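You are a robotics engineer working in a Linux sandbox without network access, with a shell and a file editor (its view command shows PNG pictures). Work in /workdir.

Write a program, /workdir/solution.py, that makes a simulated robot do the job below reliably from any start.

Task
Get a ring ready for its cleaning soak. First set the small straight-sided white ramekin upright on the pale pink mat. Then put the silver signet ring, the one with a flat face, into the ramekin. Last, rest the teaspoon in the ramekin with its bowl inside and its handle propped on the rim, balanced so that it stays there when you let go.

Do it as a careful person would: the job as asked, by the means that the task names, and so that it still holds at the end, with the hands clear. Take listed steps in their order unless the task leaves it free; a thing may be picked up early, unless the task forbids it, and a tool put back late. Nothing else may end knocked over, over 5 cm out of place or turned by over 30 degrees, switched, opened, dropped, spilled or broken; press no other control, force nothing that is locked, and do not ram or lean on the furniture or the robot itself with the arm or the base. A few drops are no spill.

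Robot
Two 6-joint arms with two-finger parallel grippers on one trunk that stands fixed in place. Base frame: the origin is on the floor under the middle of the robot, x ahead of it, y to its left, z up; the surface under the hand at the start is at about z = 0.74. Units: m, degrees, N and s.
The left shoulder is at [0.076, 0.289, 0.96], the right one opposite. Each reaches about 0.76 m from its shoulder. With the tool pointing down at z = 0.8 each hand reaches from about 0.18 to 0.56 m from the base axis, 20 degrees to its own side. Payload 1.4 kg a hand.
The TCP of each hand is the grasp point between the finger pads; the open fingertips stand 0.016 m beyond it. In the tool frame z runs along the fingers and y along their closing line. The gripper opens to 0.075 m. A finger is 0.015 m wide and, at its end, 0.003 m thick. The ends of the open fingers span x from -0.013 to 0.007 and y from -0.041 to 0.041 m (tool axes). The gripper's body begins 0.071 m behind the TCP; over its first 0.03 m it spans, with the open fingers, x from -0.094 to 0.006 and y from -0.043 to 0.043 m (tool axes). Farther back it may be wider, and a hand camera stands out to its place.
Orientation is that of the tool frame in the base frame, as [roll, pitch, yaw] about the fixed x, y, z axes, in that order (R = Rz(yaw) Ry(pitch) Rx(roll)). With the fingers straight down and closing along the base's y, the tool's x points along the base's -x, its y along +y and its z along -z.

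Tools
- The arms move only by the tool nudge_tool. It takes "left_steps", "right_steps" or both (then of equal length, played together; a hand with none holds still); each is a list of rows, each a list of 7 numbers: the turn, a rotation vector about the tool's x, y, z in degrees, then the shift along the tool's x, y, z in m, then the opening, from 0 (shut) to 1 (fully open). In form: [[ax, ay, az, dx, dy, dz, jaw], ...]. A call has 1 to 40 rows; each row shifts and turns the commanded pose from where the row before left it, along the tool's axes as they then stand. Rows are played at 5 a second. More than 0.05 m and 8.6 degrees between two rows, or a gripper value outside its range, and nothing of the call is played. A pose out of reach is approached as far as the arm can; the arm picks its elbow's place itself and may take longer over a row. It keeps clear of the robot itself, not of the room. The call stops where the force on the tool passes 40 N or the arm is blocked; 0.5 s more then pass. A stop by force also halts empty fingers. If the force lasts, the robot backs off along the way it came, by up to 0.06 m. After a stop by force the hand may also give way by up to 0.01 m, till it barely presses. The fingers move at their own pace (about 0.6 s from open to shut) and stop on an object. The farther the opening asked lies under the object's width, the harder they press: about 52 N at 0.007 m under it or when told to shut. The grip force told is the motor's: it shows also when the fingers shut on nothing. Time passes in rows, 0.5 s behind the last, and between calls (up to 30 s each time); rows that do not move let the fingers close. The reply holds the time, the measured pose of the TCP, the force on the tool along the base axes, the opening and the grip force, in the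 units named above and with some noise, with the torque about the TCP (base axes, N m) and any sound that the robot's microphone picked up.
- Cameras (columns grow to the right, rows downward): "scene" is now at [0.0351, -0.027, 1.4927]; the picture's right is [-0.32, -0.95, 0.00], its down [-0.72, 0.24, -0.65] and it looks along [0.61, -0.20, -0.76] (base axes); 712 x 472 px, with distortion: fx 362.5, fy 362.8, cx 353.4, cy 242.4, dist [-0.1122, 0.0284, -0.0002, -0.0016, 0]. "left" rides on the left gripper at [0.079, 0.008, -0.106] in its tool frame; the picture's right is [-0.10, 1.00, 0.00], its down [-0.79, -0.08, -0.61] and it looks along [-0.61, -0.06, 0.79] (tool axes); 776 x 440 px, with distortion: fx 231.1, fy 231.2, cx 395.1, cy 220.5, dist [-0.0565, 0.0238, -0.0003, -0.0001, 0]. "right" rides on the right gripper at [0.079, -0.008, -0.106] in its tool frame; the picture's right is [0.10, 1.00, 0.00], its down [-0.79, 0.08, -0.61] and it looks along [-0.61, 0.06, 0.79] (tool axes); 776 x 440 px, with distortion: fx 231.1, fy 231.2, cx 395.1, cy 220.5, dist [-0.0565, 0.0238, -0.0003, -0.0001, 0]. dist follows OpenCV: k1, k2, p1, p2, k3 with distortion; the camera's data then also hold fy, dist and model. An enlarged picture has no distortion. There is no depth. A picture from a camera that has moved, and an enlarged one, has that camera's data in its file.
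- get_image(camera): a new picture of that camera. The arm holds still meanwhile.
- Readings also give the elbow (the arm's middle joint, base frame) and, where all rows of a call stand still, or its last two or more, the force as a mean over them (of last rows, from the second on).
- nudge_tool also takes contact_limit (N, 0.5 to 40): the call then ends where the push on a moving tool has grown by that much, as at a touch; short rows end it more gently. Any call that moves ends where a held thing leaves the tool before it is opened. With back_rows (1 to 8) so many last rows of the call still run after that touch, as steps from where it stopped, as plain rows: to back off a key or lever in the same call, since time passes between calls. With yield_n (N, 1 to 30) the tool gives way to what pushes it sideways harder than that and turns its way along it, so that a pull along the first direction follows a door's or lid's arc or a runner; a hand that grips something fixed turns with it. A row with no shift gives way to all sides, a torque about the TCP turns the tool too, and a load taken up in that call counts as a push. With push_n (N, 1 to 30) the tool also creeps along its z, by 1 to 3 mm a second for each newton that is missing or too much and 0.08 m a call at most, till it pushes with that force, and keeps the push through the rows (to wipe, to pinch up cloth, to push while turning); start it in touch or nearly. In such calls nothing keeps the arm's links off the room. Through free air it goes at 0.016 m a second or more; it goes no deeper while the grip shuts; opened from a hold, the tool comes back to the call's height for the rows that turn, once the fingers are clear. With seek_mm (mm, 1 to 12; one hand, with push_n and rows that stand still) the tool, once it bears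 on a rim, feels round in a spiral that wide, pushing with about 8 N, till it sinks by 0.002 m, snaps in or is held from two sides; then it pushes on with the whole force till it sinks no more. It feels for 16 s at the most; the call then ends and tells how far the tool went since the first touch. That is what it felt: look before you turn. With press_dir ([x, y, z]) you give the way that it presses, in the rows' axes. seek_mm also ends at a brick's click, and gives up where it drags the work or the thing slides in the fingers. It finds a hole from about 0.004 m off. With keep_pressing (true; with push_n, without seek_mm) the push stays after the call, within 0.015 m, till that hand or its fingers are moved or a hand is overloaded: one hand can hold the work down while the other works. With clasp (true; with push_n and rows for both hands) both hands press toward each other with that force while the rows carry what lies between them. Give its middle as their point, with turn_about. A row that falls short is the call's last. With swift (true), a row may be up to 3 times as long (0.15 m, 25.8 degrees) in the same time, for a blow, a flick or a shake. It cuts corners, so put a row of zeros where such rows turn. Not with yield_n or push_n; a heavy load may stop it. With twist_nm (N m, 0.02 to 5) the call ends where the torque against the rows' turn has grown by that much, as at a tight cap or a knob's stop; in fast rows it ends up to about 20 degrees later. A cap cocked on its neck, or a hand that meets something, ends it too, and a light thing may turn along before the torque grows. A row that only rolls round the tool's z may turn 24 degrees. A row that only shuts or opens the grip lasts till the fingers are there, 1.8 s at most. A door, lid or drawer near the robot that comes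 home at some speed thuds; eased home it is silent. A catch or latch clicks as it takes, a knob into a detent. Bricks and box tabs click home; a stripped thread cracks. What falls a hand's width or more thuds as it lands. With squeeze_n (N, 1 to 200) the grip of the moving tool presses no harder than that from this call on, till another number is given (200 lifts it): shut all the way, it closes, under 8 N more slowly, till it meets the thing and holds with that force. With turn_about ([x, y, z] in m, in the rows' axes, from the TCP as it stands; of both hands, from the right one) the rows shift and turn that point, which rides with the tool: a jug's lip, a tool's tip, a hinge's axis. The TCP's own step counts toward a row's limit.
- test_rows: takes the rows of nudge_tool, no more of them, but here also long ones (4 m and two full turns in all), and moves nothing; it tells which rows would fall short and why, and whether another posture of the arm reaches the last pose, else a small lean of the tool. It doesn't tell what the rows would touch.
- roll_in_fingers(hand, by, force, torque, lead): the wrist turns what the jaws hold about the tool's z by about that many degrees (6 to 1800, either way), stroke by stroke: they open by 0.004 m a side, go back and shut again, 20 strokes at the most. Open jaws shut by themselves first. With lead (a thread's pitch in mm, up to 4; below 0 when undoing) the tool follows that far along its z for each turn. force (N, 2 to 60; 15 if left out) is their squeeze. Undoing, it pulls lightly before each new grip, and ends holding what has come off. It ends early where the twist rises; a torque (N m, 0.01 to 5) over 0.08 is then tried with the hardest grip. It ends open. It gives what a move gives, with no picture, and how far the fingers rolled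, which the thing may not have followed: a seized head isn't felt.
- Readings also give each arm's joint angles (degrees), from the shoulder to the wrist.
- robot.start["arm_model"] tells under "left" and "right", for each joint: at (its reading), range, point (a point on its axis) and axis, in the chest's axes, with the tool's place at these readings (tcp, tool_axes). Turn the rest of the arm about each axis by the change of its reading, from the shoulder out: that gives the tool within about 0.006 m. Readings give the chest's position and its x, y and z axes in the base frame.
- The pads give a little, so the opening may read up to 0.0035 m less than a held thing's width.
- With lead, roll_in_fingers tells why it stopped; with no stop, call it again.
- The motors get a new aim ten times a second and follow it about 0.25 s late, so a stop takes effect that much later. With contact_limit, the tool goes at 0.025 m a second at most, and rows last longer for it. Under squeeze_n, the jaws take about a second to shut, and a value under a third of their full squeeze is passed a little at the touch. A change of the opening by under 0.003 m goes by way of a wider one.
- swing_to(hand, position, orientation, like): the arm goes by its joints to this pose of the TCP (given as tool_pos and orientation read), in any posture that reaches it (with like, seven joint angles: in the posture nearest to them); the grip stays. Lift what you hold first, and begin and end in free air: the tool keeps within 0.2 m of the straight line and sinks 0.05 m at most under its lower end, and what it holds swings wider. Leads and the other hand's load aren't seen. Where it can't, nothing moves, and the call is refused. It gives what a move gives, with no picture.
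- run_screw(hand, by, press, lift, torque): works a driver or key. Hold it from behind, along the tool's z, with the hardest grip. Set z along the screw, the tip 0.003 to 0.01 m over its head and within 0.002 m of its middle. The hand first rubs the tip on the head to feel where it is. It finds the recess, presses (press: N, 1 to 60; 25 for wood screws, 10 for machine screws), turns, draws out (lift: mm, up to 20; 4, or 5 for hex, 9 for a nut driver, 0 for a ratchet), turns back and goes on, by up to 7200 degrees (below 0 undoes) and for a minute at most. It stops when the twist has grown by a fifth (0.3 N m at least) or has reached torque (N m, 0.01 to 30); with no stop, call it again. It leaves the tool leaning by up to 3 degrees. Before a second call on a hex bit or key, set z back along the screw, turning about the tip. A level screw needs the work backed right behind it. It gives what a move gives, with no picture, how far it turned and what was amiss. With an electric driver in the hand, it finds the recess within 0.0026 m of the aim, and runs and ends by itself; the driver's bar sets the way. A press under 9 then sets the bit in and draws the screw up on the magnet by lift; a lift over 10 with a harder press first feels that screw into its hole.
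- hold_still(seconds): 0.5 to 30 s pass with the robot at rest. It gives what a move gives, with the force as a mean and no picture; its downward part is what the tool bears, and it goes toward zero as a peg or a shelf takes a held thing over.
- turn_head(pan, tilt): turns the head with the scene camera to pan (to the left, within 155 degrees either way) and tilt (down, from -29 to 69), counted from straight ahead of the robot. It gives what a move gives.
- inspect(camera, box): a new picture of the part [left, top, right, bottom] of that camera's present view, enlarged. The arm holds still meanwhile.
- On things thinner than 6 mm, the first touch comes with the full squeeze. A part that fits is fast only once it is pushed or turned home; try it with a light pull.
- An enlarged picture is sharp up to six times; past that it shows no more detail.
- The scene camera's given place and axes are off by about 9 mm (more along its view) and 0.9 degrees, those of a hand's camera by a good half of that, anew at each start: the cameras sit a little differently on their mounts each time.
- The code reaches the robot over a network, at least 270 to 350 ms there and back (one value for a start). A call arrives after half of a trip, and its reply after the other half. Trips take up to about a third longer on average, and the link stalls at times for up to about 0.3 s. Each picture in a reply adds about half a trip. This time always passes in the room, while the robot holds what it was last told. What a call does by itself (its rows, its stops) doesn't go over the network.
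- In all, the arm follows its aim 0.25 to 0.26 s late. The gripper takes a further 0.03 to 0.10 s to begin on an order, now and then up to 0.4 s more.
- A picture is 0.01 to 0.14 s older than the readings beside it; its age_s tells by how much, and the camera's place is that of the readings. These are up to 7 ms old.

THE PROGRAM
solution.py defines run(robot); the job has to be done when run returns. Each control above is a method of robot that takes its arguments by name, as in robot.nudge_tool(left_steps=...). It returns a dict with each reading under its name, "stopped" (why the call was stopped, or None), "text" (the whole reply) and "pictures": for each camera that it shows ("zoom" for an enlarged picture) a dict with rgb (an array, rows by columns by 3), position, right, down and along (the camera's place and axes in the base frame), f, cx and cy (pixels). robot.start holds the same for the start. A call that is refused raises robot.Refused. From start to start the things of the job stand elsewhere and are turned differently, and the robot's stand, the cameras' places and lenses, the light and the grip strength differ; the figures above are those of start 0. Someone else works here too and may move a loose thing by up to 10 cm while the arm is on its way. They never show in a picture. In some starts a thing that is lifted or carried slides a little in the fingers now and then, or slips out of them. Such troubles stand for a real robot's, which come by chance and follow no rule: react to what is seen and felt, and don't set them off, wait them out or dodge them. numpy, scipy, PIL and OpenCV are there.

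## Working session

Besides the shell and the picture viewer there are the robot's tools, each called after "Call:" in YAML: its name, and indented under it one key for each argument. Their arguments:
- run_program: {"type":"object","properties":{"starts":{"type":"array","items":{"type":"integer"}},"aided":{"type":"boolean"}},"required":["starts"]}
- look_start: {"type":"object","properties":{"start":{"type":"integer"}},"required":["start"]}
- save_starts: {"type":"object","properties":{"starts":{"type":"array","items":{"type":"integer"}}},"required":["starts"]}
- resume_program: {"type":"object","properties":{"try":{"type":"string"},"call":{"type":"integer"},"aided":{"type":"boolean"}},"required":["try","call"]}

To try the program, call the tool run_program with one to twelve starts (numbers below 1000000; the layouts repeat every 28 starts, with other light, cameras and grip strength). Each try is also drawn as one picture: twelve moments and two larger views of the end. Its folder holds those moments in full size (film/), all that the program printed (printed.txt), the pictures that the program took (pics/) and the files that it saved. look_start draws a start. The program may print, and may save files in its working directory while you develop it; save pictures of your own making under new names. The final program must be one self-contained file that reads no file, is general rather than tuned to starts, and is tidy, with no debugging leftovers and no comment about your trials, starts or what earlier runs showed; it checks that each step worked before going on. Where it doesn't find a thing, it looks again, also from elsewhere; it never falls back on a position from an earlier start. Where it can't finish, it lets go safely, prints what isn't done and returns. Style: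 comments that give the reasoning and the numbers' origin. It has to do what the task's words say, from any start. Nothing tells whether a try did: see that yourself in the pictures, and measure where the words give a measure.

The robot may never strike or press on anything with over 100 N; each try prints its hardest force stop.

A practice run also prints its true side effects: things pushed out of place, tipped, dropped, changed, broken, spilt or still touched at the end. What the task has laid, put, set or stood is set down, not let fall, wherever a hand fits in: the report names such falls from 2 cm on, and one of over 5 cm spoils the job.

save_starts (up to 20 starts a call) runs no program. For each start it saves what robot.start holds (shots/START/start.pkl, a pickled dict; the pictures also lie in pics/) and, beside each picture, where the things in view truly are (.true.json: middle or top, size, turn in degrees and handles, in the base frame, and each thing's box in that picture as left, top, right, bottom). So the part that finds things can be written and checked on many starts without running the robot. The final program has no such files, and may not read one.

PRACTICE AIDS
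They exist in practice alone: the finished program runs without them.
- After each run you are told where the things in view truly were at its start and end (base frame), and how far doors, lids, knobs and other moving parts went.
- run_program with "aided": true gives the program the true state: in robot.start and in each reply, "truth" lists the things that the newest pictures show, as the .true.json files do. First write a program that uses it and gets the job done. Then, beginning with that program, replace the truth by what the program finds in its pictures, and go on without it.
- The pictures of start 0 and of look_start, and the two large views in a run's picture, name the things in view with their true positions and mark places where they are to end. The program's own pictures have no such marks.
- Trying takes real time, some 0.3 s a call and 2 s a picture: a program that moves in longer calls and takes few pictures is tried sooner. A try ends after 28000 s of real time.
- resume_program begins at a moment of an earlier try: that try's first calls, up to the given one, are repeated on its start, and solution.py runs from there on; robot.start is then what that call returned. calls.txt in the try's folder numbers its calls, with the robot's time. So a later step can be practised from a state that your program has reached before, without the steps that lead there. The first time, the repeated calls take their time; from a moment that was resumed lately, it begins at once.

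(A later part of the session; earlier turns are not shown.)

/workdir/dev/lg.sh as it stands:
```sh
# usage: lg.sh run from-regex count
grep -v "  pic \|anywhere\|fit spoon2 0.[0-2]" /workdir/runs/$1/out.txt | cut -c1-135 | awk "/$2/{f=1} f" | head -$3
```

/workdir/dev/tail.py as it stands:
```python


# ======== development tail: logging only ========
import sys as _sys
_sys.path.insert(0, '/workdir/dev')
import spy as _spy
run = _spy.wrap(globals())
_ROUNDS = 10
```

```bash
cd /workdir; bash dev/lg.sh 018_start3 "TRANSFER spoon" 60 | cut -c1-200; grep -h TEXT runs/018_start3/out.txt | cut -c1-220
```

```text
   81 c54 TRANSFER spoon (660.1 88.8 740.0 | 164 0 0)
   81 c54   ROUTE spoon None
   81 c54   ROUTE spoon ('left', 'hold', '(50.0 0.0 2.5 | 180 25 0)', 'goal', '(427.0 -12.5 744.0 | 100 0 0)')
   93 c55   move left (443.5 160.4 918.5 | -16 12 0) err (-2.8 -1.0 -1.5 | -0 -0 0) F [-5.8, 3.1, -1.9] w 0.0747
   96 c56       TRUE spoon (0.635, 0.097, 0.747) -15.0 1
   96 c56   move left (613.7 101.4 800.5 | -16 25 0) err (1.9 -0.8 -1.5 | -0 -0 0) F [-9.5, 3.4, 0.1] w 0.0747
   96 c57       TRUE spoon (0.685, 0.086, 0.747) -14.0 0
   96 c57   locate left 58 shift [22.7 -1.6  1.8] skew [-0.9 -0.8  0.9]
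   96 c57   SETBACK in confirm the spoon is not where it was
   98 c58   move left (614.1 100.2 819.0 | -16 24 0) err (-0.3 -0.8 -0.0 | -0 -0 0) F [-10.3, 3.6, -1.9] w 0.0747
  100 c59   move left (448.6 160.3 921.9 | -16 12 0) err (0.7 0.2 1.9 | 0 0 0) F [6.7, -3.0, 2.1] w 0.0747
  104 c60   move left (121.9 405.7 955.8 | 60 0 -0) err (-0.6 -2.4 0.8 | -0 0 -0) F [2.4, -1.6, -0.1] w 0.0204
  104 c61 BENCH 336 (382.4 114.7 744.0 | 89 0 0) (411.9 -250.4 744.0 | 88 0 0)
  104 c62   fit ramekin 0.65 (411.5 -232.0 744.0 | 0 0 0)
  104 c63   fit ring 0.59 (404.5 -232.7 752.0 | 0 0 0)
  104 c64   fit spoon2 0.67 (756.5 69.3 740.0 | 166 0 0)
  104 c64 TRANSFER spoon (756.5 69.3 740.0 | 166 0 0)
  104 c64   ROUTE spoon None
  104 c64   ROUTE spoon ('left', 'hold', '(50.0 0.0 4.8 | 180 40 -12)', 'goal', '(426.5 -12.0 744.0 | 100 0 0)')
  114 c65   move left (512.2 148.2 919.3 | -14 19 -6) err (-1.4 1.3 -0.7 | 0 -1 -0) F [-9.2, 3.3, -3.1] w 0.0749
  117 c66   move left (704.9 84.7 795.9 | -14 39 -12) err (-3.1 3.3 -6.1 | 0 -1 0) F [0.9, -0.8, 0.5] w 0.0749
  117 c67   locate left 0 shift [22.4 -0.3  3.3] skew [-0.9 -0.8  0.7]
  117 c67   fit spoon2 0.60 (765.5 67.3 740.0 | 166 0 0)
  119 c68   grip 0.026 -> 0.0258 (700.0 85.5 781.0 | -14 38 -12)
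  120 c69   TEXT left hand out of reach, approached as far as the arm can: row 1 (row 1: the arm is stretched; short by 0.018 m and 1.0
  120 c69   SETBACK in move the left arm stopped (out of reach)
  122 c70   move left (699.8 84.7 833.6 | -14 39 -12) err (-0.3 -0.8 14.6 | -0 2 -0) F [-5.3, 1.5, 0.5] w 0.0258
  124 c71   move left (508.5 150.9 923.8 | -14 21 -7) err (0.7 1.6 3.8 | -0 1 -0) F [0.7, 0.9, -0.4] w 0.0258
  129 c72   move left (120.5 406.4 953.8 | 60 0 -1) err (-2.0 -1.7 -1.2 | -0 0 -1) F [2.1, 4.3, 3.2] w 0.0199
  130 c74 BENCH 336 (382.5 114.6 744.0 | 89 0 0) (412.0 -250.5 744.0 | 88 0 0)
  130 c75   fit ramekin 0.65 (412.0 -232.2 744.0 | 0 0 0)
  130 c76   fit ring 0.63 (404.2 -232.5 752.0 | 0 0 0)
  130 c77   fit spoon2 0.66 (755.8 69.8 740.0 | 166 0 0)
  130 c77 TRANSFER spoon (755.8 69.8 740.0 | 166 0 0)
  130 c77   ROUTE spoon None
  130 c77   ROUTE spoon ('left', 'hold', '(50.0 0.0 4.4 | 180 40 -6)', 'goal', '(427.0 -12.2 744.0 | 100 0 0)')
  141 c78   move left (513.0 147.5 918.9 | -14 19 -3) err (-0.1 0.4 -1.1 | 0 -1 0) F [-10.4, 3.2, -2.6] w 0.0749
  144 c79   move left (703.7 83.1 797.3 | -14 40 -6) err (-3.5 1.4 -4.7 | 0 -0 -0) F [-6.4, 2.1, 2.1] w 0.0749
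  144 c80   locate left 0 shift [22.4 -0.5  3.2] skew [-1.  -0.8  0.7]
  144 c80   fit spoon2 0.61 (764.8 68.8 740.0 | 167 0 0)
  146 c81   grip 0.026 -> 0.0254 (704.5 82.8 797.4 | -14 40 -6)
  147 c82   TEXT left hand out of reach, approached as far as the arm can: row 1 (row 1: the arm is stretched; short by 0.011 m and 1.0
  147 c82   SETBACK in move the left arm stopped (out of reach)
  148 c83   move left (697.8 83.0 814.8 | -13 39 -6) err (-6.8 0.3 -4.2 | 0 -1 -0) F [5.1, -1.9, -2.4] w 0.0254
  151 c84   move left (506.0 148.7 916.9 | -13 19 -3) err (-0.4 0.6 -3.1 | 0 -1 -0) F [7.8, -3.1, 1.5] w 0.0254
  156 c85   move left (121.3 404.0 958.0 | 60 -0 1) err (-1.2 -4.1 3.0 | 0 -0 1) F [3.9, 2.2, 2.1] w 0.0197
  157 c87 BENCH 336 (382.4 114.8 744.0 | 89 0 0) (411.9 -250.4 744.0 | 88 0 0)
  157 c88   fit ramekin 0.65 (411.7 -232.0 744.0 | 0 0 0)
  157 c89   fit ring 0.60 (403.7 -233.5 752.0 | 0 0 0)
  157 c90   fit spoon2 0.64 (755.8 69.8 740.0 | 166 0 0)
  157 c90 TRANSFER spoon (755.8 69.8 740.0 | 166 0 0)
  157 c90   ROUTE spoon None
  157 c90   ROUTE spoon ('left', 'hold', '(50.0 0.0 5.2 | 180 40 -18)', 'goal', '(426.7 -12.0 744.0 | 100 0 0)')
  166 c91   move left (511.4 149.1 919.2 | -13 20 -9) err (-1.6 2.2 -0.8 | 0 -0 -0) F [-9.7, 3.0, -3.3] w 0.0748
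  169 c92   move left (707.7 80.5 799.4 | -13 40 -18) err (0.5 -0.9 -2.6 | 0 -0 -0) F [-4.9, 0.8, 2.4] w 0.0748
  169 c93   locate left 0 shift [22.3 -0.1  3.5] skew [-0.9 -0.8  0.7]
  169 c93   fit spoon2 0.60 (762.8 68.8 740.0 | 166 0 0)
  171 c94   grip 0.026 -> 0.026 (707.2 80.6 798.8 | -13 39 -18)
  173 c95   TEXT left hand out of reach, approached as far as the arm can: row 2 (row 2: the arm is stretched; short by 0.009 m and 1.0
  173 c95   SETBACK in move the left arm stopped (out of reach)
  120 c69   TEXT left hand out of reach, approached as far as the arm can: row 1 (row 1: the arm is stretched; short by 0.018 m and 1.0 degrees)
  147 c82   TEXT left hand out of reach, approached as far as the arm can: row 1 (row 1: the arm is stretched; short by 0.011 m and 1.0 degrees)
  173 c95   TEXT left hand out of reach, approached as far as the arm can: row 2 (row 2: the arm is stretched; short by 0.009 m and 1.0 degrees)
  174 c96   TEXT left hand out of reach, approached as far as the arm can: row 3 (row 3: the arm is stretched; short by 0.011 m and 0.0 degrees)
  198 c108   TEXT left hand out of reach, approached as far as the arm can: row 1 (row 1: the arm is stretched; short by 0.007 m and 0.0 degrees)
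  200 c109   TEXT left hand out of reach, approached as far as the arm can: row 3 (row 3: the arm is stretched; short by 0.011 m and 0.0 degrees)
  224 c121   TEXT left hand out of reach, approached as far as the arm can: row 2 (row 2: the arm is stretched; short by 0.013 m and 1.0 degrees)
  226 c122   TEXT left hand out of reach, approached as far as the arm can: row 4 (row 4: the arm is stretched; short by 0.008 m and 0.0 degrees)
  250 c134   TEXT left hand out of reach, approached as far as the arm can: row 1 (row 1: the arm is stretched; short by 0.02 m and 1.0 degrees)
  252 c135   TEXT left hand out of reach, approached as far as the arm can: row 4 (row 4: the arm is stretched; short by 0.007 m and 0.0 degrees)
  276 c147   TEXT left hand out of reach, approached as far as the arm can: row 1 (row 1: the arm is stretched; short by 0.007 m and 0.0 degrees)
```

View /workdir/runs/018_start3/film.png

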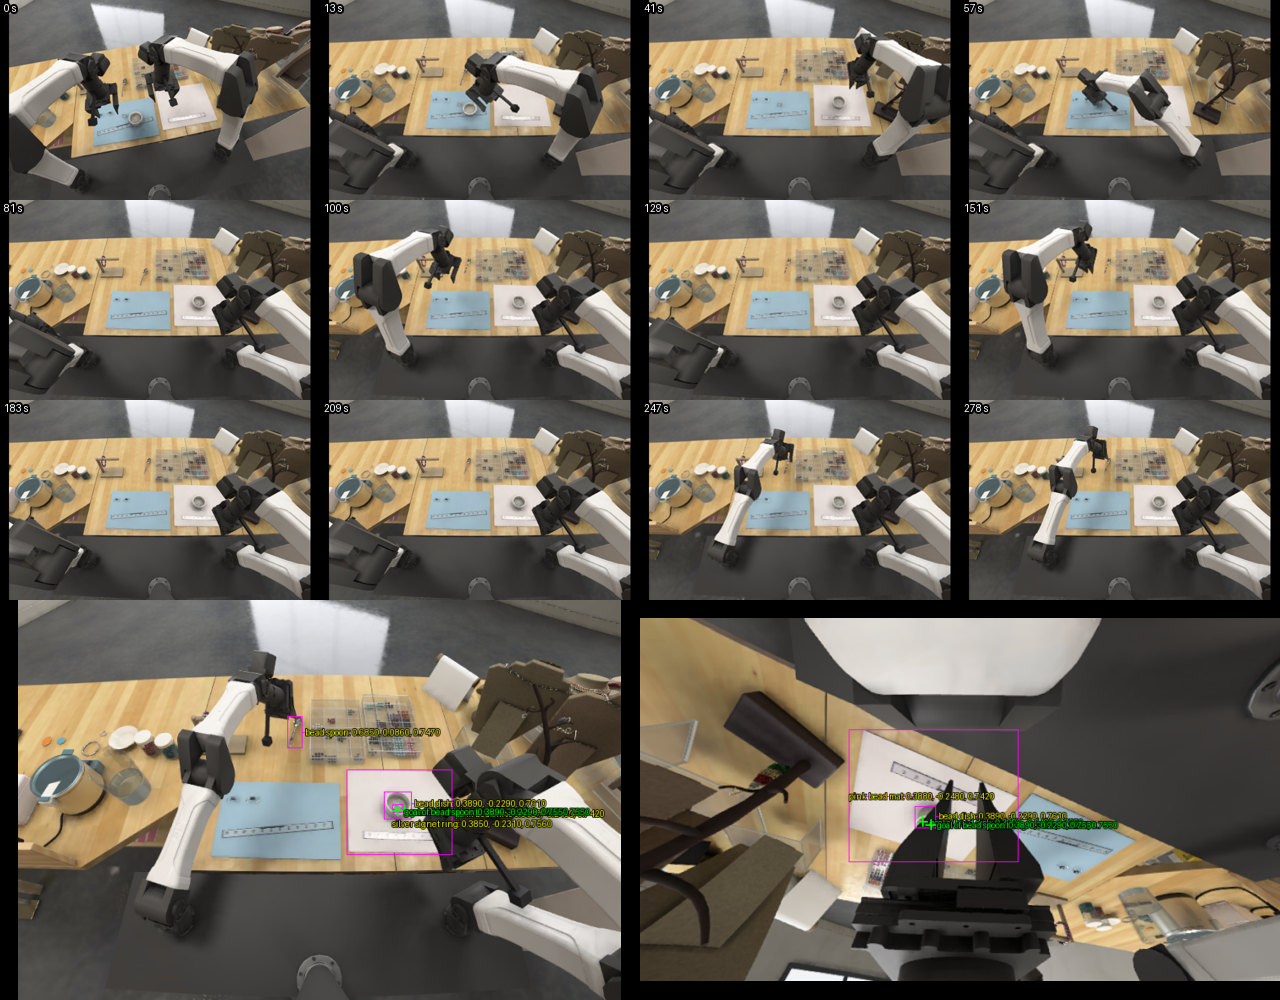

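```bash
cd /workdir; ls; cat build.sh; wc -l src/*.py; cat src/a_head.py src/b_eyes.py
```

```text
build.sh
dev
pics
runs
shots
solution.py
src
src_016
start0
tools_truth.py
v
cd /workdir/src; cat a_head.py b_eyes.py c_arm.py d_bench.py e_job.py > /workdir/dev/prog.py
if [ "$1" = final ]; then cp /workdir/dev/prog.py /workdir/solution.py; else cat /workdir/dev/prog.py /workdir/dev/tail.py > /workdir/solution.py; fi
  165 src/a_head.py
  223 src/b_eyes.py
  218 src/c_arm.py
   86 src/d_bench.py
  440 src/e_job.py
 1132 total
"""Ramekin onto the pink mat, signet ring into it, teaspoon propped on its rim.

The program goes round one loop: park the arms, survey the bench with the head camera,
and do the first step that the survey shows to be undone. A slip or a thing that has been
moved merely ends the present round, and the last round is the check of the finished job.

The arms' readings are some millimetres and degrees off, so the two mats serve as
landmarks: each hand picture is fitted to their edges, which tells where that hand truly is.

Units are m and degrees. A pose is [x, y, z, heading, tilt, lean] in the base frame.
A hand's pose is that of the point between its fingertips. With all angles at zero the
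fingers point down, close along y and have their camera on the -x side; tilt swings the
fingertips away from the camera's side, and lean lowers one finger against the other.
"""
from collections import namedtuple
from itertools import product
from operator import itemgetter

import cv2
import numpy as np
from scipy.ndimage import distance_transform_edt, map_coordinates, maximum_filter
from scipy.optimize import least_squares
from scipy.spatial.transform import Rotation


class Setback(Exception):
    """A step did not go as planned, and the bench has to be looked at afresh."""


# ---------------------------------------------------------------- geometry

def turn(vector):
    """Rotation matrix of a rotation vector."""
    return Rotation.from_rotvec(vector, degrees=True).as_matrix()


def turn_vector(matrix):
    return Rotation.from_matrix(matrix).as_rotvec(degrees=True)


def wrap(angle):
    return (angle + 180) % 360 - 180


def bearing(offset):
    return np.degrees(np.arctan2(offset[..., 1], offset[..., 0]))


def apart(a, b):
    """Distance as seen from above."""
    return np.linalg.norm(np.asarray(a)[..., :2] - np.asarray(b)[..., :2], axis=-1)


def grid(*values):
    """All combinations of the values given for each coordinate, one to a row."""
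    return np.array(list(product(*map(np.atleast_1d, values))), float)


def frame(pose):
    """Rotation matrices of poses. Like the next four, it takes arrays of poses too."""
    angles = np.reshape(pose, (-1, 6))[:, [3, 5, 4]] * [1, 1, -1]
    matrices = Rotation.from_euler('ZXY', angles, degrees=True).as_matrix()
    return matrices.reshape(*np.shape(pose)[:-1], 3, 3)


def as_pose(position, matrix):
    angles = Rotation.from_matrix(matrix.reshape(-1, 3, 3)).as_euler('ZXY', degrees=True)
    return np.concatenate([position, (angles[:, [0, 2, 1]] * [1, -1, 1]).reshape(position.shape)], -1)


def compose(a, b):
    """Pose b, given in the frame of pose a, in the base frame."""
    return as_pose(a[..., :3] + (frame(a) @ b[..., :3, None])[..., 0], frame(a) @ frame(b))


def invert(pose):
    back = frame(pose).swapaxes(-1, -2)
    return as_pose(-(back @ pose[..., :3, None])[..., 0], back)


def place(pose, points):
    """Points, given in the frame of a pose, in the base frame."""
    moved = points.reshape(-1, 3) @ frame(pose).swapaxes(-1, -2) + pose[..., None, :3]
    return moved.reshape(pose.shape[:-1] + points.shape)


def raised(pose, height):
    return pose + np.array([0, 0, height, 0, 0, 0])


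def edges(corners, step):
    """Points along a line of corners, each paired with one just ahead to give its direction.

    Outlines run counter-clockwise as the camera sees them.
    """
    corners, pairs = np.asarray(corners, float), []
    for a, b in zip(corners, corners[1:]):
        length = np.linalg.norm(b - a)
        count = max(1, round(length / step))
        at = a + np.outer((np.arange(count) + 0.5) / count, b - a)
        pairs.append(np.stack([at, at + 1e-4 * (b - a) / length], 1))
    return np.concatenate(pairs)


def circle(radius, z, count):
    angle = np.linspace(0, 2 * np.pi, count + 1)
    return edges(np.c_[radius * np.cos(angle), radius * np.sin(angle), np.full(count + 1, z)], 1)


# ---------------------------------------------------------------- measures
# Sizes of the things and of the fingers were measured in calibrated close-up pictures.

TABLE, MAT = 0.740, 0.744                       # heights of the bench top and of the mats' tops
MAT_SIZES = np.array([[0.360, 0.245], [0.325, 0.275]])                      # blue, pink
MAT_OUTLINES = [edges([(x, y, 0), (-x, y, 0), (-x, -y, 0), (x, -y, 0), (x, y, 0)], 0.006) for x, y in MAT_SIZES / 2]
RIM, FLOOR = 0.035, 0.008                       # the ramekin's rim and floor above its foot
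RIM_INSIDE, RIM_OUTSIDE, FLOOR_RADIUS = 0.032, 0.037, 0.030

# A finger, by height above its end: its thickness, and how far its slanting back edge
# reaches in x. Its straight front edge stands at x = FRONT.
FINGER = np.array([[0.000, 0.0025, 0.005], [0.015, 0.005, 0.014], [0.027, 0.0072, 0.023],
                   [0.040, 0.0126, 0.036], [0.055, 0.019, 0.057], [0.087, 0.030, 0.095]])
FRONT = -0.006
FULL_OPENING = 0.075
CAMERA_BOX = grid([-0.105, -0.055], [-0.03, 0.03], [0.10, 0.15])
TIP = np.array([0.001, 0.0, 0.016])             # between the fingertips, in the tool frame
DOWN = np.diag([-1.0, 1.0, -1.0])               # the tool frame at zero angles


def finger_corners(opening):
    """Corners of the fingers' cross-sections in the hand's frame, as [finger, level, corner]."""
    return np.array([[[(x, side * (opening / 2 + out), up) for x in (FRONT, back) for out in (0, thick)]
                      for up, thick, back in FINGER] for side in (-1, 1)])


# The teaspoon as it lies, from the bowl's tip to the handle's end: x from the middle of
# the bowl, half the width, and the height of the edge.
SPOON_PROFILE = np.array([
    [-0.023, 0.002, 0.0075], [-0.019, 0.0072, 0.008], [-0.010, 0.012, 0.009], [0.001, 0.014, 0.010],
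    [0.011, 0.0127, 0.011], [0.018, 0.009, 0.0115], [0.023, 0.003, 0.012], [0.034, 0.002, 0.012],
    [0.046, 0.0024, 0.0105], [0.066, 0.003, 0.006], [0.086, 0.004, 0.003], [0.108, 0.0043, 0.002],
    [0.114, 0.003, 0.003], [0.116, 0.000, 0.003]])


def spoon_edges(profile):
    return np.concatenate([edges(profile * [1, -1, 1], 0.003), edges(profile[::-1], 0.003)])


# parts: pieces of the outline that must all be seen, each with the way that brightness
#     steps outward across it (0 where it may go either way, as on mirror-like metal)
# level: height of the first part; round: whether every heading looks the same
# least: the score that will do where the thing is expected; it mostly gets 0.5 to 0.85
# clutter: the best score that anything else on the bench gets in a search for it
Shape = namedtuple('Shape', 'parts level round least clutter')
RAMEKIN_SHAPE = Shape([(circle(RIM_INSIDE, 0.034, 60), 1), (circle(RIM_OUTSIDE, 0.034, 60), 0)],
                      0.034, True, 0.42, 0.36)
RING_SHAPE = Shape([(circle(0.0122, 0.003, 40), 0), (circle(0.009, 0.003, 32), 0)],
                   0.003, True, 0.35, 0.42)
SPOON_SHAPE = Shape([(spoon_edges(SPOON_PROFILE[:7]), 0), (spoon_edges(SPOON_PROFILE[6:]), 0)],
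                    0.010, False, 0.42, 0.46)
HELD_SPOON_SHAPE = SPOON_SHAPE._replace(parts=[(spoon_edges(SPOON_PROFILE[:9]), 0)])     # bowl and neck


def outline_of(shape, pose):
    return place(pose, np.concatenate([part[::2] for part, _ in shape.parts]))


# ---------------------------------------------------------------- pictures

def sample(image, pixels):
    return map_coordinates(image, [pixels[..., 1], pixels[..., 0]], order=1, cval=np.nan)


class View:
    """A picture with its camera. Fits correct position and axes; clear is 0 behind the fingers."""

    def __init__(self, picture):
        self.rgb = np.asarray(picture['rgb'], np.float32)
        self.clear = np.ones(self.rgb.shape[:2], np.float32)
        self.position = np.array(picture['position'], float)
        axes = np.column_stack([picture['right'], picture['down'], picture['along']])
        self.axes = Rotation.from_matrix(axes).as_matrix()
        self.focal = np.array([picture['f'], picture.get('fy', picture['f'])])
        self.middle = np.array([picture['cx'], picture['cy']])
        self.distortion = picture.get('dist', np.zeros(5))

    def project(self, points, position=None, axes=None):
        """Pixels of points, optionally for another place of the camera (OpenCV's lens model)."""
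        if position is None:
            position, axes = self.position, self.axes
        ray = (points - position) @ axes
        x, y = np.moveaxis(ray[..., :2] / np.maximum(ray[..., 2:], 0.01), -1, 0)
        k1, k2, p1, p2, k3 = self.distortion
        r = x * x + y * y
        radial = 1 + r * (k1 + r * (k2 + r * k3))
        bent = [x * radial + 2 * p1 * x * y + p2 * (r + 2 * x * x),
                y * radial + 2 * p2 * x * y + p1 * (r + 2 * y * y)]
        return np.stack(bent, -1) * self.focal + self.middle

    def warmth(self):
        """log(red / blue), which shadows leave alone; nan on dark things, which are no surface.

        The blue mat reads about -0.2, the pink one 0.07 and wood 0.5, give or take 0.15 of cast.
        """
        rgb = cv2.GaussianBlur(self.rgb, (0, 0), 0.7) + 8
        return np.where(rgb.max(2) > 95, np.log(rgb[..., 0] / rgb[..., 2]), np.nan)

    def resample(self, image, points, outside):
        pixels = np.clip(self.project(points), -9, 9999).astype(np.float32)
        return cv2.remap(image, pixels, None, cv2.INTER_LINEAR, borderValue=outside)


def fit_edges(image, outline, doubt, spans, accept):
    """The parameters that lay outline(parameters) on edges where the image rises outward.

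    Each round looks for the edges within a shorter span (pixels) across the outline.
    doubt is the parameters' covariance; what the picture leaves open stays at zero.
    accept(inside, outside) sorts out edges of other things.
    Returns the parameters, what is left of the doubt, and which points fit.
    """
    root, found = np.linalg.cholesky(doubt), np.zeros(len(doubt))
    for span in spans:
        at, ahead = outline(root @ found).swapaxes(0, 1)
        normal = (ahead - at)[:, ::-1] * [-1, 1]
        normal /= np.linalg.norm(normal, axis=1, keepdims=True) + 1e-12
        offsets = np.arange(-span - 3, span + 3.1, 0.25)
        values = sample(image, at[:, None] + offsets[:, None] * normal[:, None])
        rise = np.where(accept(values[:, :-24], values[:, 24:]), values[:, 15:-9] - values[:, 9:-15], 0)
        rise = np.nan_to_num(rise)
        seen = rise.max(1) > 0.05
        edge = at + offsets[12:-12][rise.argmax(1), None] * normal
        scale = max(span / 4, 0.8)

        def misfit(x):
            return ((outline(root @ x)[:, 0] - edge) * normal).sum(1)

        # Cauchy's loss tames stray points. The points of one edge err together, by about
        # a pixel, so it takes some twenty of them to count as one measurement.
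        def residuals(x):
            off = misfit(x)[seen] / scale
            return np.r_[scale * np.sign(off) * np.sqrt(np.log1p(off ** 2) / 20), x]

        result = least_squares(residuals, found, diff_step=1e-4)
        found = result.x
    left = root @ np.linalg.inv(result.jac.T @ result.jac) @ root.T
    return root @ found, left, seen & (np.abs(misfit(found)) < 1.5)


def fit_mats(view, scene, doubt, spans):
    """Fit scene(parameters) = (camera position, camera axes, outline of the mats) to the picture."""
    def outline(x):
        position, axes, points = scene(x)
        # Where a mat's side faces the camera, its colour ends at the foot of that side.
        facing = np.cross(position - points[:, 0], points[:, 1] - points[:, 0])[:, 2] > 0
        return view.project(points - facing[:, None, None] * [0, 0, MAT - TABLE], position, axes)

    return fit_edges(view.warmth(), outline, doubt, spans,
                     lambda mat, wood: (wood > 0.2) & (mat < 0.28) & (wood - mat > 0.17))


def square(centre, half, pixel, z):
    """Points of a level square, as [index along x, index along y]."""
    steps = np.arange(-half, half, pixel)
    x, y = np.meshgrid(centre[0] + steps, centre[1] + steps, indexing='ij')
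    return np.stack([x, y, np.full_like(x, z)], -1)


def guess_mats(view):
    """Rough poses of the mats: rectangles of their sizes that are cooler than the wood around."""
    pixel = 0.004
    points = square([0.3, 0.0], 0.7, pixel, MAT)
    warm = np.clip(np.nan_to_num(view.resample(view.warmth(), points, np.nan) - 0.28), -0.5, 0.2)
    window, mats = square([0, 0], 60.5 * pixel, pixel, 0) + [pixel / 2, pixel / 2, 0], []
    for size in MAT_SIZES:
        best = (-np.inf, None)
        for heading in range(0, 180, 3):
            beyond = beyond_mat(np.array([0, 0, 0, heading, 0, 0.0]), size, window)
            band = np.sign(beyond) * (np.abs(beyond) < 0.016)
            score = cv2.filter2D(warm, -1, band / np.abs(band).sum(), borderType=cv2.BORDER_CONSTANT)
            if score.max() > best[0]:
                best = (score.max(), np.r_[points.reshape(-1, 3)[score.argmax()], heading, 0, 0])
        mats.append(best[1])
        # The blue mat stands out most and is found first; blanked, it leaves the pink one.
        warm[beyond_mat(best[1], size, points) < 0.004] = 0
    return np.array(mats)


def beyond_mat(mat, size, points):
    """How far points lie outside a mat; negative on it."""
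    return (np.abs(((points - mat[:3]) @ frame(mat))[..., :2]) - size / 2).max(-1)


class Chart:
    """Part of a picture redrawn from above, for matching outlines by their direction.

    Directions, unlike shades, are the same under any light and on mirror-like metal.
    Places and directions in the chart are complex numbers x + iy.
    """
    PIXEL = 0.0008

    def __init__(self, view, centre, half, z):
        self.eye, self.z = view.position, z
        self.points = square(centre, half, self.PIXEL, z)
        self.seen = cv2.erode(view.resample(view.clear, self.points, 0), np.ones((5, 5))) > 0.99
        self.seen[[0, -1]] = self.seen[:, [0, -1]] = False
        rgb = view.resample(view.rgb, self.points, 0)
        light = cv2.GaussianBlur(np.log(rgb + 20), (0, 0), 0.7)
        slope = np.gradient(light, axis=0) + 1j * np.gradient(light, axis=1)
        # Slopes well under 4 % a pixel are grain and soft shadow, and hardly count.
        power = (np.abs(slope) ** 2).sum(2) + 3 * 0.04 ** 2
        self.rising = self.seen * slope.sum(2) / np.sqrt(3 * power)
        self.crossing = self.seen * (slope ** 2).sum(2) / power
        # Bench and mats are pale and plain; the robot, the drawers and the bead boxes are not.
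        self.bare = self.seen * (rgb.max(2) > 110) * (1 - np.abs(self.crossing))

    def flatten(self, points, z):
        """Where the rays to these points cross the level z."""
        ray = points - self.eye
        at = self.eye + ray * (z - self.eye[2]) / ray[..., 2:]
        return at[..., 0] + 1j * at[..., 1]

    def trace(self, outline, outward=0):
        """Pixel indices of an outline, or of a line that far outside it, and its outward normals."""
        at = self.flatten(outline, self.z)
        normal = 1j * (at[..., 0] - at[..., 1]) / np.abs(at[..., 0] - at[..., 1])
        pixel = (at[..., 0] + outward * normal - complex(*self.points[0, 0, :2])) / self.PIXEL
        index = [np.clip(np.rint(part), 0, len(self.seen) - 1).astype(int) for part in (pixel.real, pixel.imag)]
        return tuple(index), normal

    def score(self, shape, poses, ramekin=None):
        """How well the shape fits at each pose: 0 for nothing, 1 for a perfect outline.

        Given a ramekin, the shape is taken to be in it, partly hidden by its wall.
        """
        total = 1
        for outline, sign in shape.parts:
            outline = place(poses, outline)
            index, normal = self.trace(outline)
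            seen = self.seen[index]
            if ramekin is not None:
                rim = ramekin[2] + RIM
                through = np.abs(self.flatten(outline[..., 0, :], rim) - complex(*ramekin[:2]))
                seen = seen & ((through < RIM_INSIDE - 0.002) | (outline[..., 0, 2] > rim - 0.002))
            agree = sign * self.rising[index] / normal if sign else self.crossing[index] / normal ** 2
            mean = (agree.real * seen).sum(-1) / np.maximum(seen.sum(-1), 0.5 * seen.shape[-1])
            total = total * np.maximum(mean, 0)
        return total ** (1 / len(shape.parts))

    def best(self, shape, poses, ramekin=None):
        """The best of the poses, and its score."""
        scores = self.score(shape, poses, ramekin)
        return poses[scores.argmax()], scores.max()

    def refine(self, shape, poses, ramekin=None):
        """The best pose at or near the given ones, and its score."""
        nearby = grid(range(-2, 3), range(-2, 3), 0, 0 if shape.round else range(-2, 3), 0, 0)
        for step in (1, 0.5, 0.25):
            poses = self.best(shape, poses, ramekin)[0] + step * nearby * [0.001, 0.001, 0, 1, 0, 0]
        return self.best(shape, poses, ramekin)

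    def near(self, shape, pose, reach, ramekin=None):
        """The best fit within reach of a pose, and within 12 degrees of its heading."""
        steps = np.arange(-reach, reach + 1e-4, 0.0015)
        return self.refine(shape, pose + grid(steps, steps, 0, 0 if shape.round else range(-12, 13, 3), 0, 0),
                           ramekin)

    def anywhere(self, shape, allowed):
        """Fits of a thing that lies flat, each with its score, less up to 0.2 for clutter all round it.

        The thing's first part alone points out where to try.
        """
        outline, sign = shape.parts[0]
        middle, hits = len(self.seen) // 2, 0
        for heading in [0] if shape.round else range(0, 180, 20):
            pose = raised(np.r_[self.points[middle, middle], heading, 0, 0], -shape.level)
            (i, j), normal = self.trace(place(pose, outline))
            kernel = np.zeros((101, 101), complex)
            np.add.at(kernel, (i - middle + 50, j - middle + 50), sign * normal if sign else normal ** 2)
            field = self.rising if sign else self.crossing
            hits = np.maximum(hits, sum(cv2.filter2D(part(field).astype(np.float32), -1, part(kernel))
                                        for part in (np.real, np.imag)))
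        peaks = (hits == maximum_filter(hits, 15)) & (hits > 0)
        spots = self.points[peaks][np.argsort(-hits[peaks])] - [0, 0, shape.level]
        steps = [-0.002, 0, 0.002]
        tries = grid(steps, steps, 0, 0 if shape.round else range(0, 360, 3), 0, 0)
        fits = [self.refine(shape, np.r_[spot, 0, 0, 0] + tries) for spot in spots[allowed(spots)][:20]]
        return [(pose, score - 0.2 * (1 - self.bare[self.trace(outline_of(shape, pose), 0.012)[0]].mean()))
                for pose, score in fits]
```

```bash
cd /workdir; cat src/c_arm.py
```

```text
# ---------------------------------------------------------------- arms

class Arm:
    """One arm. Its poses are true ones: the readings, corrected by its errors.

    The errors are the offsets of the six joints, and the shift of the bench as the head
    camera sees it. A Kalman filter learns them from the hand's pictures of the mats.
    """
    JOINTS = [0, 1, 3, 4, 5, 6]                 # of the seven readings; the third never moves
    # How large the errors are, and how much they change between two postures, by a fit to many pictures.
    DOUBT = np.diag([1.3, 0.5, 0.5, 2.0, 2.0, 2.0, 0.012, 0.012, 0.003]) ** 2
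    DRIFT = np.diag([0.2, 0.1, 0.1, 0.3, 0.3, 0.3, 0.002, 0.002, 0.0012]) ** 2
    BEARING = 8                                 # N upward; friction alone reads up to 4

    def __init__(self, robot, side):
        self.robot, self.side = robot, side
        model = robot.start['arm_model'][side]
        chest, origin = np.array(robot.start['chest axes']).T, np.array(robot.start['chest position'])
        self.zero, self.limits = (np.array(model[key])[self.JOINTS] for key in ('at', 'range'))
        self.pivots = np.array(model['point'])[self.JOINTS] @ chest.T + origin
        self.hinges = np.array(model['axis'])[self.JOINTS] @ chest.T
        self.hinges /= np.linalg.norm(self.hinges, axis=1, keepdims=True)
        self.shoulder = self.pivots[0]
        self.tool_zero = Rotation.from_matrix(chest @ np.array(model['tool_axes']).T).as_matrix()
        self.tip_zero = chest @ model['tcp'] + origin + self.tool_zero @ TIP
        self.errors, self.doubt = np.zeros(9), self.DOUBT
        self.jaw, self.located, self.astray = FULL_OPENING, False, False
        self.read(robot.start)
        self.aim = (self.tip, self.tool)
        # The camera's place and axes in the hand's frame, as told; calibrate() corrects the place.
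        view, hand = View(robot.start['pictures'][side]), self.tool @ DOWN
        self.lens, self.lens_axes = (view.position - self.tip) @ hand, hand.T @ view.axes
        self.lens_error, self.calibrated = np.zeros(3), False
        self.calibrate(view)

    def read(self, reply):
        self.tool = Rotation.from_euler('xyz', reply[self.side + '_orientation'], degrees=True).as_matrix()
        self.tip = reply[self.side + '_tool_pos'] + self.tool @ TIP
        self.angles = np.array(reply[self.side + '_joint angles'])[self.JOINTS]
        self.opening, self.push = reply[self.side + '_gripper_width'], reply[self.side + '_ft_force'][2]

    def correction(self, angles, errors):
        """The shift and the turn from the hand as read to the true hand, in this posture."""
        tips, tools = self.forward(np.array([angles, angles + errors[:6]]))[:2]
        return tips[1] - tips[0] + errors[6:], tools[1] @ tools[0].T

    @property
    def pose(self):
        shift, skew = self.correction(self.angles, self.errors)
        return self.unwind(as_pose(self.tip + shift, skew @ self.tool @ DOWN))

    def unwind(self, poses):
        """Poses with the heading counted from the way that the arm points, as the wrist turns."""
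        poses = np.array(poses, float)
        outward = bearing(poses[..., :3] - self.shoulder)
        poses[..., 3] = outward + wrap(poses[..., 3] - outward)
        return poses

    def forward(self, angles):
        """For rows of joint angles: the tips, the tool frames, and the joints' pivots and axes."""
        matrix, offset = np.tile(np.eye(3), (len(angles), 1, 1)), np.zeros((len(angles), 3))
        pivots, hinges = [], []
        for pivot, hinge, angle in zip(self.pivots, self.hinges, (angles - self.zero).T):
            pivots.append(matrix @ pivot + offset)
            hinges.append(matrix @ hinge)
            matrix = matrix @ turn(np.outer(angle, hinge))
            offset = pivots[-1] - matrix @ pivot
        return (matrix @ self.tip_zero + offset, matrix @ self.tool_zero,
                np.stack(pivots, 1), np.stack(hinges, 1))

    def inverse(self, poses):
        """Joint angles for rows of poses, and by how much each pose is missed.

        Damped least squares, led there from the first posture so that elbow and wrist never flip.
        A radian of error counts as 0.2 m, the length of the hand.
        """
        angles, home = np.tile(self.zero, (len(poses), 1)), np.r_[self.tip_zero, 0, 0, 0]
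        for share in np.minimum(np.arange(1, 21) / 10, 1):
            goal = home + (self.unwind(poses) - home) * share
            tips, tools, pivots, hinges = self.forward(angles + self.errors[:6])
            twist = turn_vector(frame(goal) @ DOWN @ tools.swapaxes(1, 2))
            error = np.hstack([goal[:, :3] - self.errors[6:] - tips, 0.2 * np.radians(twist)])
            effect = np.concatenate([np.cross(hinges, tips[:, None] - pivots), 0.2 * hinges], 2)
            step = np.linalg.solve(effect @ effect.swapaxes(1, 2) + 2e-4 * np.eye(6), effect @ error[..., None])
            angles = np.clip(angles + np.clip(np.degrees(step[..., 0]), -20, 20), *self.limits.T)
        return angles, np.linalg.norm(error, axis=1)

    def play(self, aims, **options):
        """Command a row for each aim, which is a (tip, tool frame) as the readings would give it."""
        rows = []
        for (last_tip, last_tool), (tip, tool) in zip([self.aim, *aims], aims):
            shift = (tip - tool @ TIP - last_tip + last_tool @ TIP) @ last_tool
            rows.append(np.r_[turn_vector(last_tool.T @ tool), shift, min(1, self.jaw / FULL_OPENING)].tolist())
        reply = self.robot.nudge_tool(**{self.side + '_steps': rows}, **options)
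        self.read(reply)
        self.aim = aims[-1]
        if reply['stopped'] or 'out of reach' in reply['text']:
            # A call that ends early leaves the command about where the hand is.
            self.aim, self.astray = (self.tip, self.tool), True
            raise Setback(f"the {self.side} arm stopped ({reply['stopped'] or 'out of reach'})")

    def regain(self):
        """Rows are relative, so after a stop the command is made known again by an absolute move."""
        if self.astray:
            tip, tool = self.aim
            self.read(self.robot.swing_to(
                hand=self.side, position=(tip - tool @ TIP).tolist(), like=np.insert(self.angles, 2, 0).tolist(),
                orientation=Rotation.from_matrix(tool).as_euler('xyz', degrees=True).tolist()))
            self.astray = False

    def grip(self, opening, **options):
        self.jaw = opening
        self.play([self.aim], **options)

    def nudge(self, offset):
        self.play([(self.aim[0] + offset, self.aim[1])])

    def move(self, *goals, step=0.02):
        """Go through the poses in straight lines, by at most step and 6 degrees a row."""
        path = [self.pose]
        for goal in self.unwind(goals):
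            way = goal - path[-1]
            count = int(np.ceil(max(np.linalg.norm(way[:3]) / step, np.abs(way[3:]).sum() / 6, 1)))
            path += list(path[-1] + np.outer(np.arange(1, count + 1) / count, way))
        path = np.array(path)

        # Friction leaves each joint behind its aim, by the angles below as measured on
        # slow sweeps; the shoulder's grows with its load. Aiming that much further in the
        # way that each joint last turned cuts the error at rest from about 10 mm to 2.
        angles = self.inverse(path)[0]
        lag = np.tile([0.22, 0.25, 0.33, 0.35, 0.33, 0.28], (len(path), 1))
        lag[:, 1] += 0.85 * np.abs(np.sin(np.radians(angles[:, 1])))
        sense = np.zeros_like(angles)
        for k in range(1, len(path)):
            sense[k] = np.clip(sense[k - 1] + (angles[k] - angles[k - 1]) / 0.15, -1, 1)
        true, aimed = self.forward(angles + self.errors[:6]), self.forward(angles + sense * lag)
        tips = path[:, :3] - self.errors[6:] + aimed[0] - true[0]
        tools = aimed[1] @ true[1].swapaxes(1, 2) @ frame(path) @ DOWN
        aims = list(zip(tips, tools))
        for first in range(1, len(aims), 40):
            self.play(aims[first:first + 40])

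    def swing(self, goal):
        """Go to a pose on a spiral round the shoulder, which a straight line might graze."""
        ends = self.unwind([self.pose, goal])
        way = np.linspace(*ends, 6)
        offsets = ends[:, :3] - self.shoulder
        radius, angle = np.linspace(*apart(ends, self.shoulder), 6), np.radians(np.linspace(*bearing(offsets), 6))
        way[:, :2] = self.shoulder[:2] + radius[:, None] * np.c_[np.cos(angle), np.sin(angle)]
        self.move(*way[1:], step=0.035)

    def settle(self, pose):
        """Work off what friction has left of the sideways error, down to 1.5 mm."""
        for _ in range(3):
            if apart(self.pose, pose) > 0.0015:
                self.nudge(np.r_[(pose - self.pose)[:2], 0].clip(-0.006, 0.006))

    def touch_down(self, pose):
        """Go down to a pose at which something should bear on a surface, and on until it does.

        A hand that bears stops following its aim. The soft arm presses with about 1 N per mm,
        so the force tells of a thing that has slid in the fingers and bears early.
        """
        self.move(raised(pose, 0.012), raised(pose, 0.006), step=0.007)
        if self.push > self.BEARING:
            return
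        self.settle(pose)
        self.nudge([0, 0, np.clip(pose[2] - self.pose[2], -0.008, -0.003)])
        for _ in range(4):
            height = self.tip[2]
            if self.push < self.BEARING:
                self.nudge([0, 0, -0.003])
            if height - self.tip[2] < 0.001:
                break

    def calibrate(self, view):
        """Find where the camera truly sits, from the dark fingers' outline in its picture."""
        pieces = []
        for finger, sense in zip(finger_corners(self.opening), (-1, 1)):
            # Down the outer front edge, across the tip, and up the inner back edge.
            corners = np.r_[finger[3::-1, 1], finger[0, :1], finger[:2, 2]][::sense]
            pieces += [edges(corners, 0.001)] + 3 * [edges(finger[0, 1::-1][::sense], 0.0008)]
        outline = np.concatenate(pieces)
        brightness = np.log(cv2.GaussianBlur(view.rgb.max(2), (0, 0), 0.7) + 60)
        error, _, fitting = fit_edges(brightness, lambda x: view.project(outline, self.lens + x, self.lens_axes),
                                      np.eye(3) * 0.02 ** 2, (18, 10, 5, 2),
                                      lambda finger, around: around - finger > 0.3)
        if fitting.mean() > 0.6:
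            self.lens_error, self.calibrated = error, True

    def locate(self, view, angles, landmarks):
        """Learn from the landmarks, if any, in a picture taken in this posture, and correct its camera."""
        hand = view.axes @ self.lens_axes.T
        tip, lens = view.position - hand @ self.lens, self.lens + self.lens_error

        def scene(x):
            shift, skew = self.correction(angles, self.errors + x)
            return tip + shift + skew @ hand @ lens, skew @ hand @ self.lens_axes, landmarks

        if landmarks is not None:
            spans = (20, 10, 4, 2) if self.located else (40, 25, 10, 4, 2)
            change, doubt, fitting = fit_mats(view, scene, self.doubt + self.DRIFT, spans)
            if fitting.sum() > 40:      # a quarter of a metre of edge
                self.errors, self.doubt, self.located = self.errors + change, doubt, True
        view.position, view.axes, _ = scene(np.zeros(9))

    def look(self, landmarks=None):
        """A picture of the hand's camera. Given the landmarks, it also locates the arm anew."""
        view = View(self.robot.get_image(camera=self.side)['pictures'][self.side])
        if not self.calibrated and self.opening > 0.04:
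            self.calibrate(view)
        self.locate(view, self.angles, landmarks)
        for finger in view.project(finger_corners(self.opening), self.lens + self.lens_error, self.lens_axes):
            for piece in np.concatenate([finger[:-1], finger[1:]], 1):
                cv2.fillConvexPoly(view.clear, cv2.convexHull(np.rint(piece).astype(np.int32)), 0)
        return view
```

```bash
cd /workdir; cat src/d_bench.py
```

```text
# ---------------------------------------------------------------- the bench

class Bench:
    """What the head camera shows at one time: the mats, the clutter, and close-ups on demand."""
    PIXEL, HALF, CENTRE = 0.002, 0.7, np.array([0.3, 0.0])      # the maps cover both arms' reach

    def __init__(self, robot):
        self.robot, self.tiles = robot, {}
        self.view = view = View(robot.get_image(camera='scene')['pictures']['scene'])
        self.told_axes, rough = view.axes, guess_mats(view)

        # The mats' known sizes also tell the camera's height and slant. What is left of its
        # error only shifts the whole bench, and the arms' own corrections take that up.
        def mats(x):
            return rough + x[:6].reshape(2, 3) @ np.eye(6)[[0, 1, 3]]

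        def scene(x):
            return (view.position + [0, 0, x[6]], turn([x[7], x[8], 0]) @ self.told_axes,
                    np.concatenate([place(*pair) for pair in zip(mats(x), MAT_OUTLINES)]))

        change, _, fitting = fit_mats(view, scene, np.diag([0.05, 0.05, 10] * 2 + [0.03, 3, 3]) ** 2, (10, 5, 3, 2))
        view.position, view.axes, outline = scene(change)
        # A mat may reach under the robot's plate, so only edges really seen serve as landmarks.
        self.mats, self.landmarks = mats(change), outline[fitting]
        self.trusted = fitting.sum() > 230      # of 400 points; one mat alone gives at most 200
        self.map_clutter()

    def map_clutter(self):
        """Map the low things on the mats (rulers, small parts) and the high ones round them."""
        self.points = square(self.CENTRE, self.HALF, self.PIXEL, MAT)
        warmth = self.view.resample(self.view.warmth(), self.points, np.nan)
        beyond = np.array([beyond_mat(*pair, self.points) for pair in zip(self.mats, MAT_SIZES)])
        self.on_mat = beyond.min(0) < 0.006
        odd = np.isnan(warmth)
        for on_it in beyond < -0.005:
            odd |= on_it & (np.abs(warmth - np.median(warmth[on_it & ~odd])) > 0.12)
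        rgb = cv2.GaussianBlur(self.view.resample(self.view.rgb, self.points, 0), (0, 0), 0.7)
        self.low = self.on_mat & (odd | (np.hypot(*np.gradient(np.log(rgb.sum(2) + 60))) > 0.03))
        # Wood has grain and seams of its own, so on it only a loss of yellow counts: clear
        # boxes and brown stands keep about half of it, the palest planks three quarters.
        yellow = rgb[..., :2].mean(2) - rgb[..., 2]
        dull = (yellow < 0.68 * np.median(yellow[~self.on_mat & (beyond.min(0) < 0.03)])).astype(np.uint8)
        self.high = ~self.on_mat & (cv2.morphologyEx(dull, cv2.MORPH_OPEN, np.ones((3, 3))) > 0)

    def clearances(self, outline, ramekin):
        """Functions that tell how far points are from any clutter, and from high clutter.

        The thing with this outline and the ramekin are no clutter.
        """
        own = np.zeros_like(self.low)
        own[self.index(outline)] = True
        others = (distance_transform_edt(~own) * self.PIXEL > 0.011) & (apart(self.points, ramekin) > 0.055)
        high = self.high & others
        rooms = [distance_transform_edt(~taken) * self.PIXEL for taken in (high | self.low & others, high)]
        return [lambda points, room=room: room[self.index(points)] for room in rooms]

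    def index(self, points):
        index = np.rint((points[..., :2] - self.points[0, 0, :2]) / self.PIXEL).astype(int)
        return tuple(np.moveaxis(np.clip(index, 0, len(self.points) - 1), -1, 0))

    def off_mats(self, points):
        return np.min([beyond_mat(*pair, points) for pair in zip(self.mats, MAT_SIZES)], 0)

    def level(self, point):
        return MAT if self.off_mats(point[:3]) < 0 else TABLE

    def close_up(self, spot, times):
        """An enlarged picture round a spot."""
        key = (*np.round(spot[:2], 3), times)
        if key not in self.tiles:
            whole = np.array(self.view.rgb.shape[1::-1])
            size = whole // times
            corner = np.clip(self.view.project(spot[:3]) - size / 2, 0, whole - size).astype(int)
            box = np.r_[corner, corner + size].tolist()
            view = View(self.robot.inspect(camera='scene', box=box)['pictures']['zoom'])
            view.position, view.axes = self.view.position, self.view.axes @ self.told_axes.T @ view.axes
            self.tiles[key] = view
        return self.tiles[key]

    def spots(self, first):
        """Middles for threefold close-ups, each about 0.35 by 0.5 m, outward from the first."""
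        spots = grid([0.3, 0.48, 0.66], np.arange(-0.6, 0.61, 0.3), MAT)
        spots = spots[(self.off_mats(spots) < 0.32) & (apart(spots, first) > 0.05)]
        return [first, *spots[np.argsort(apart(spots, first))]]
```

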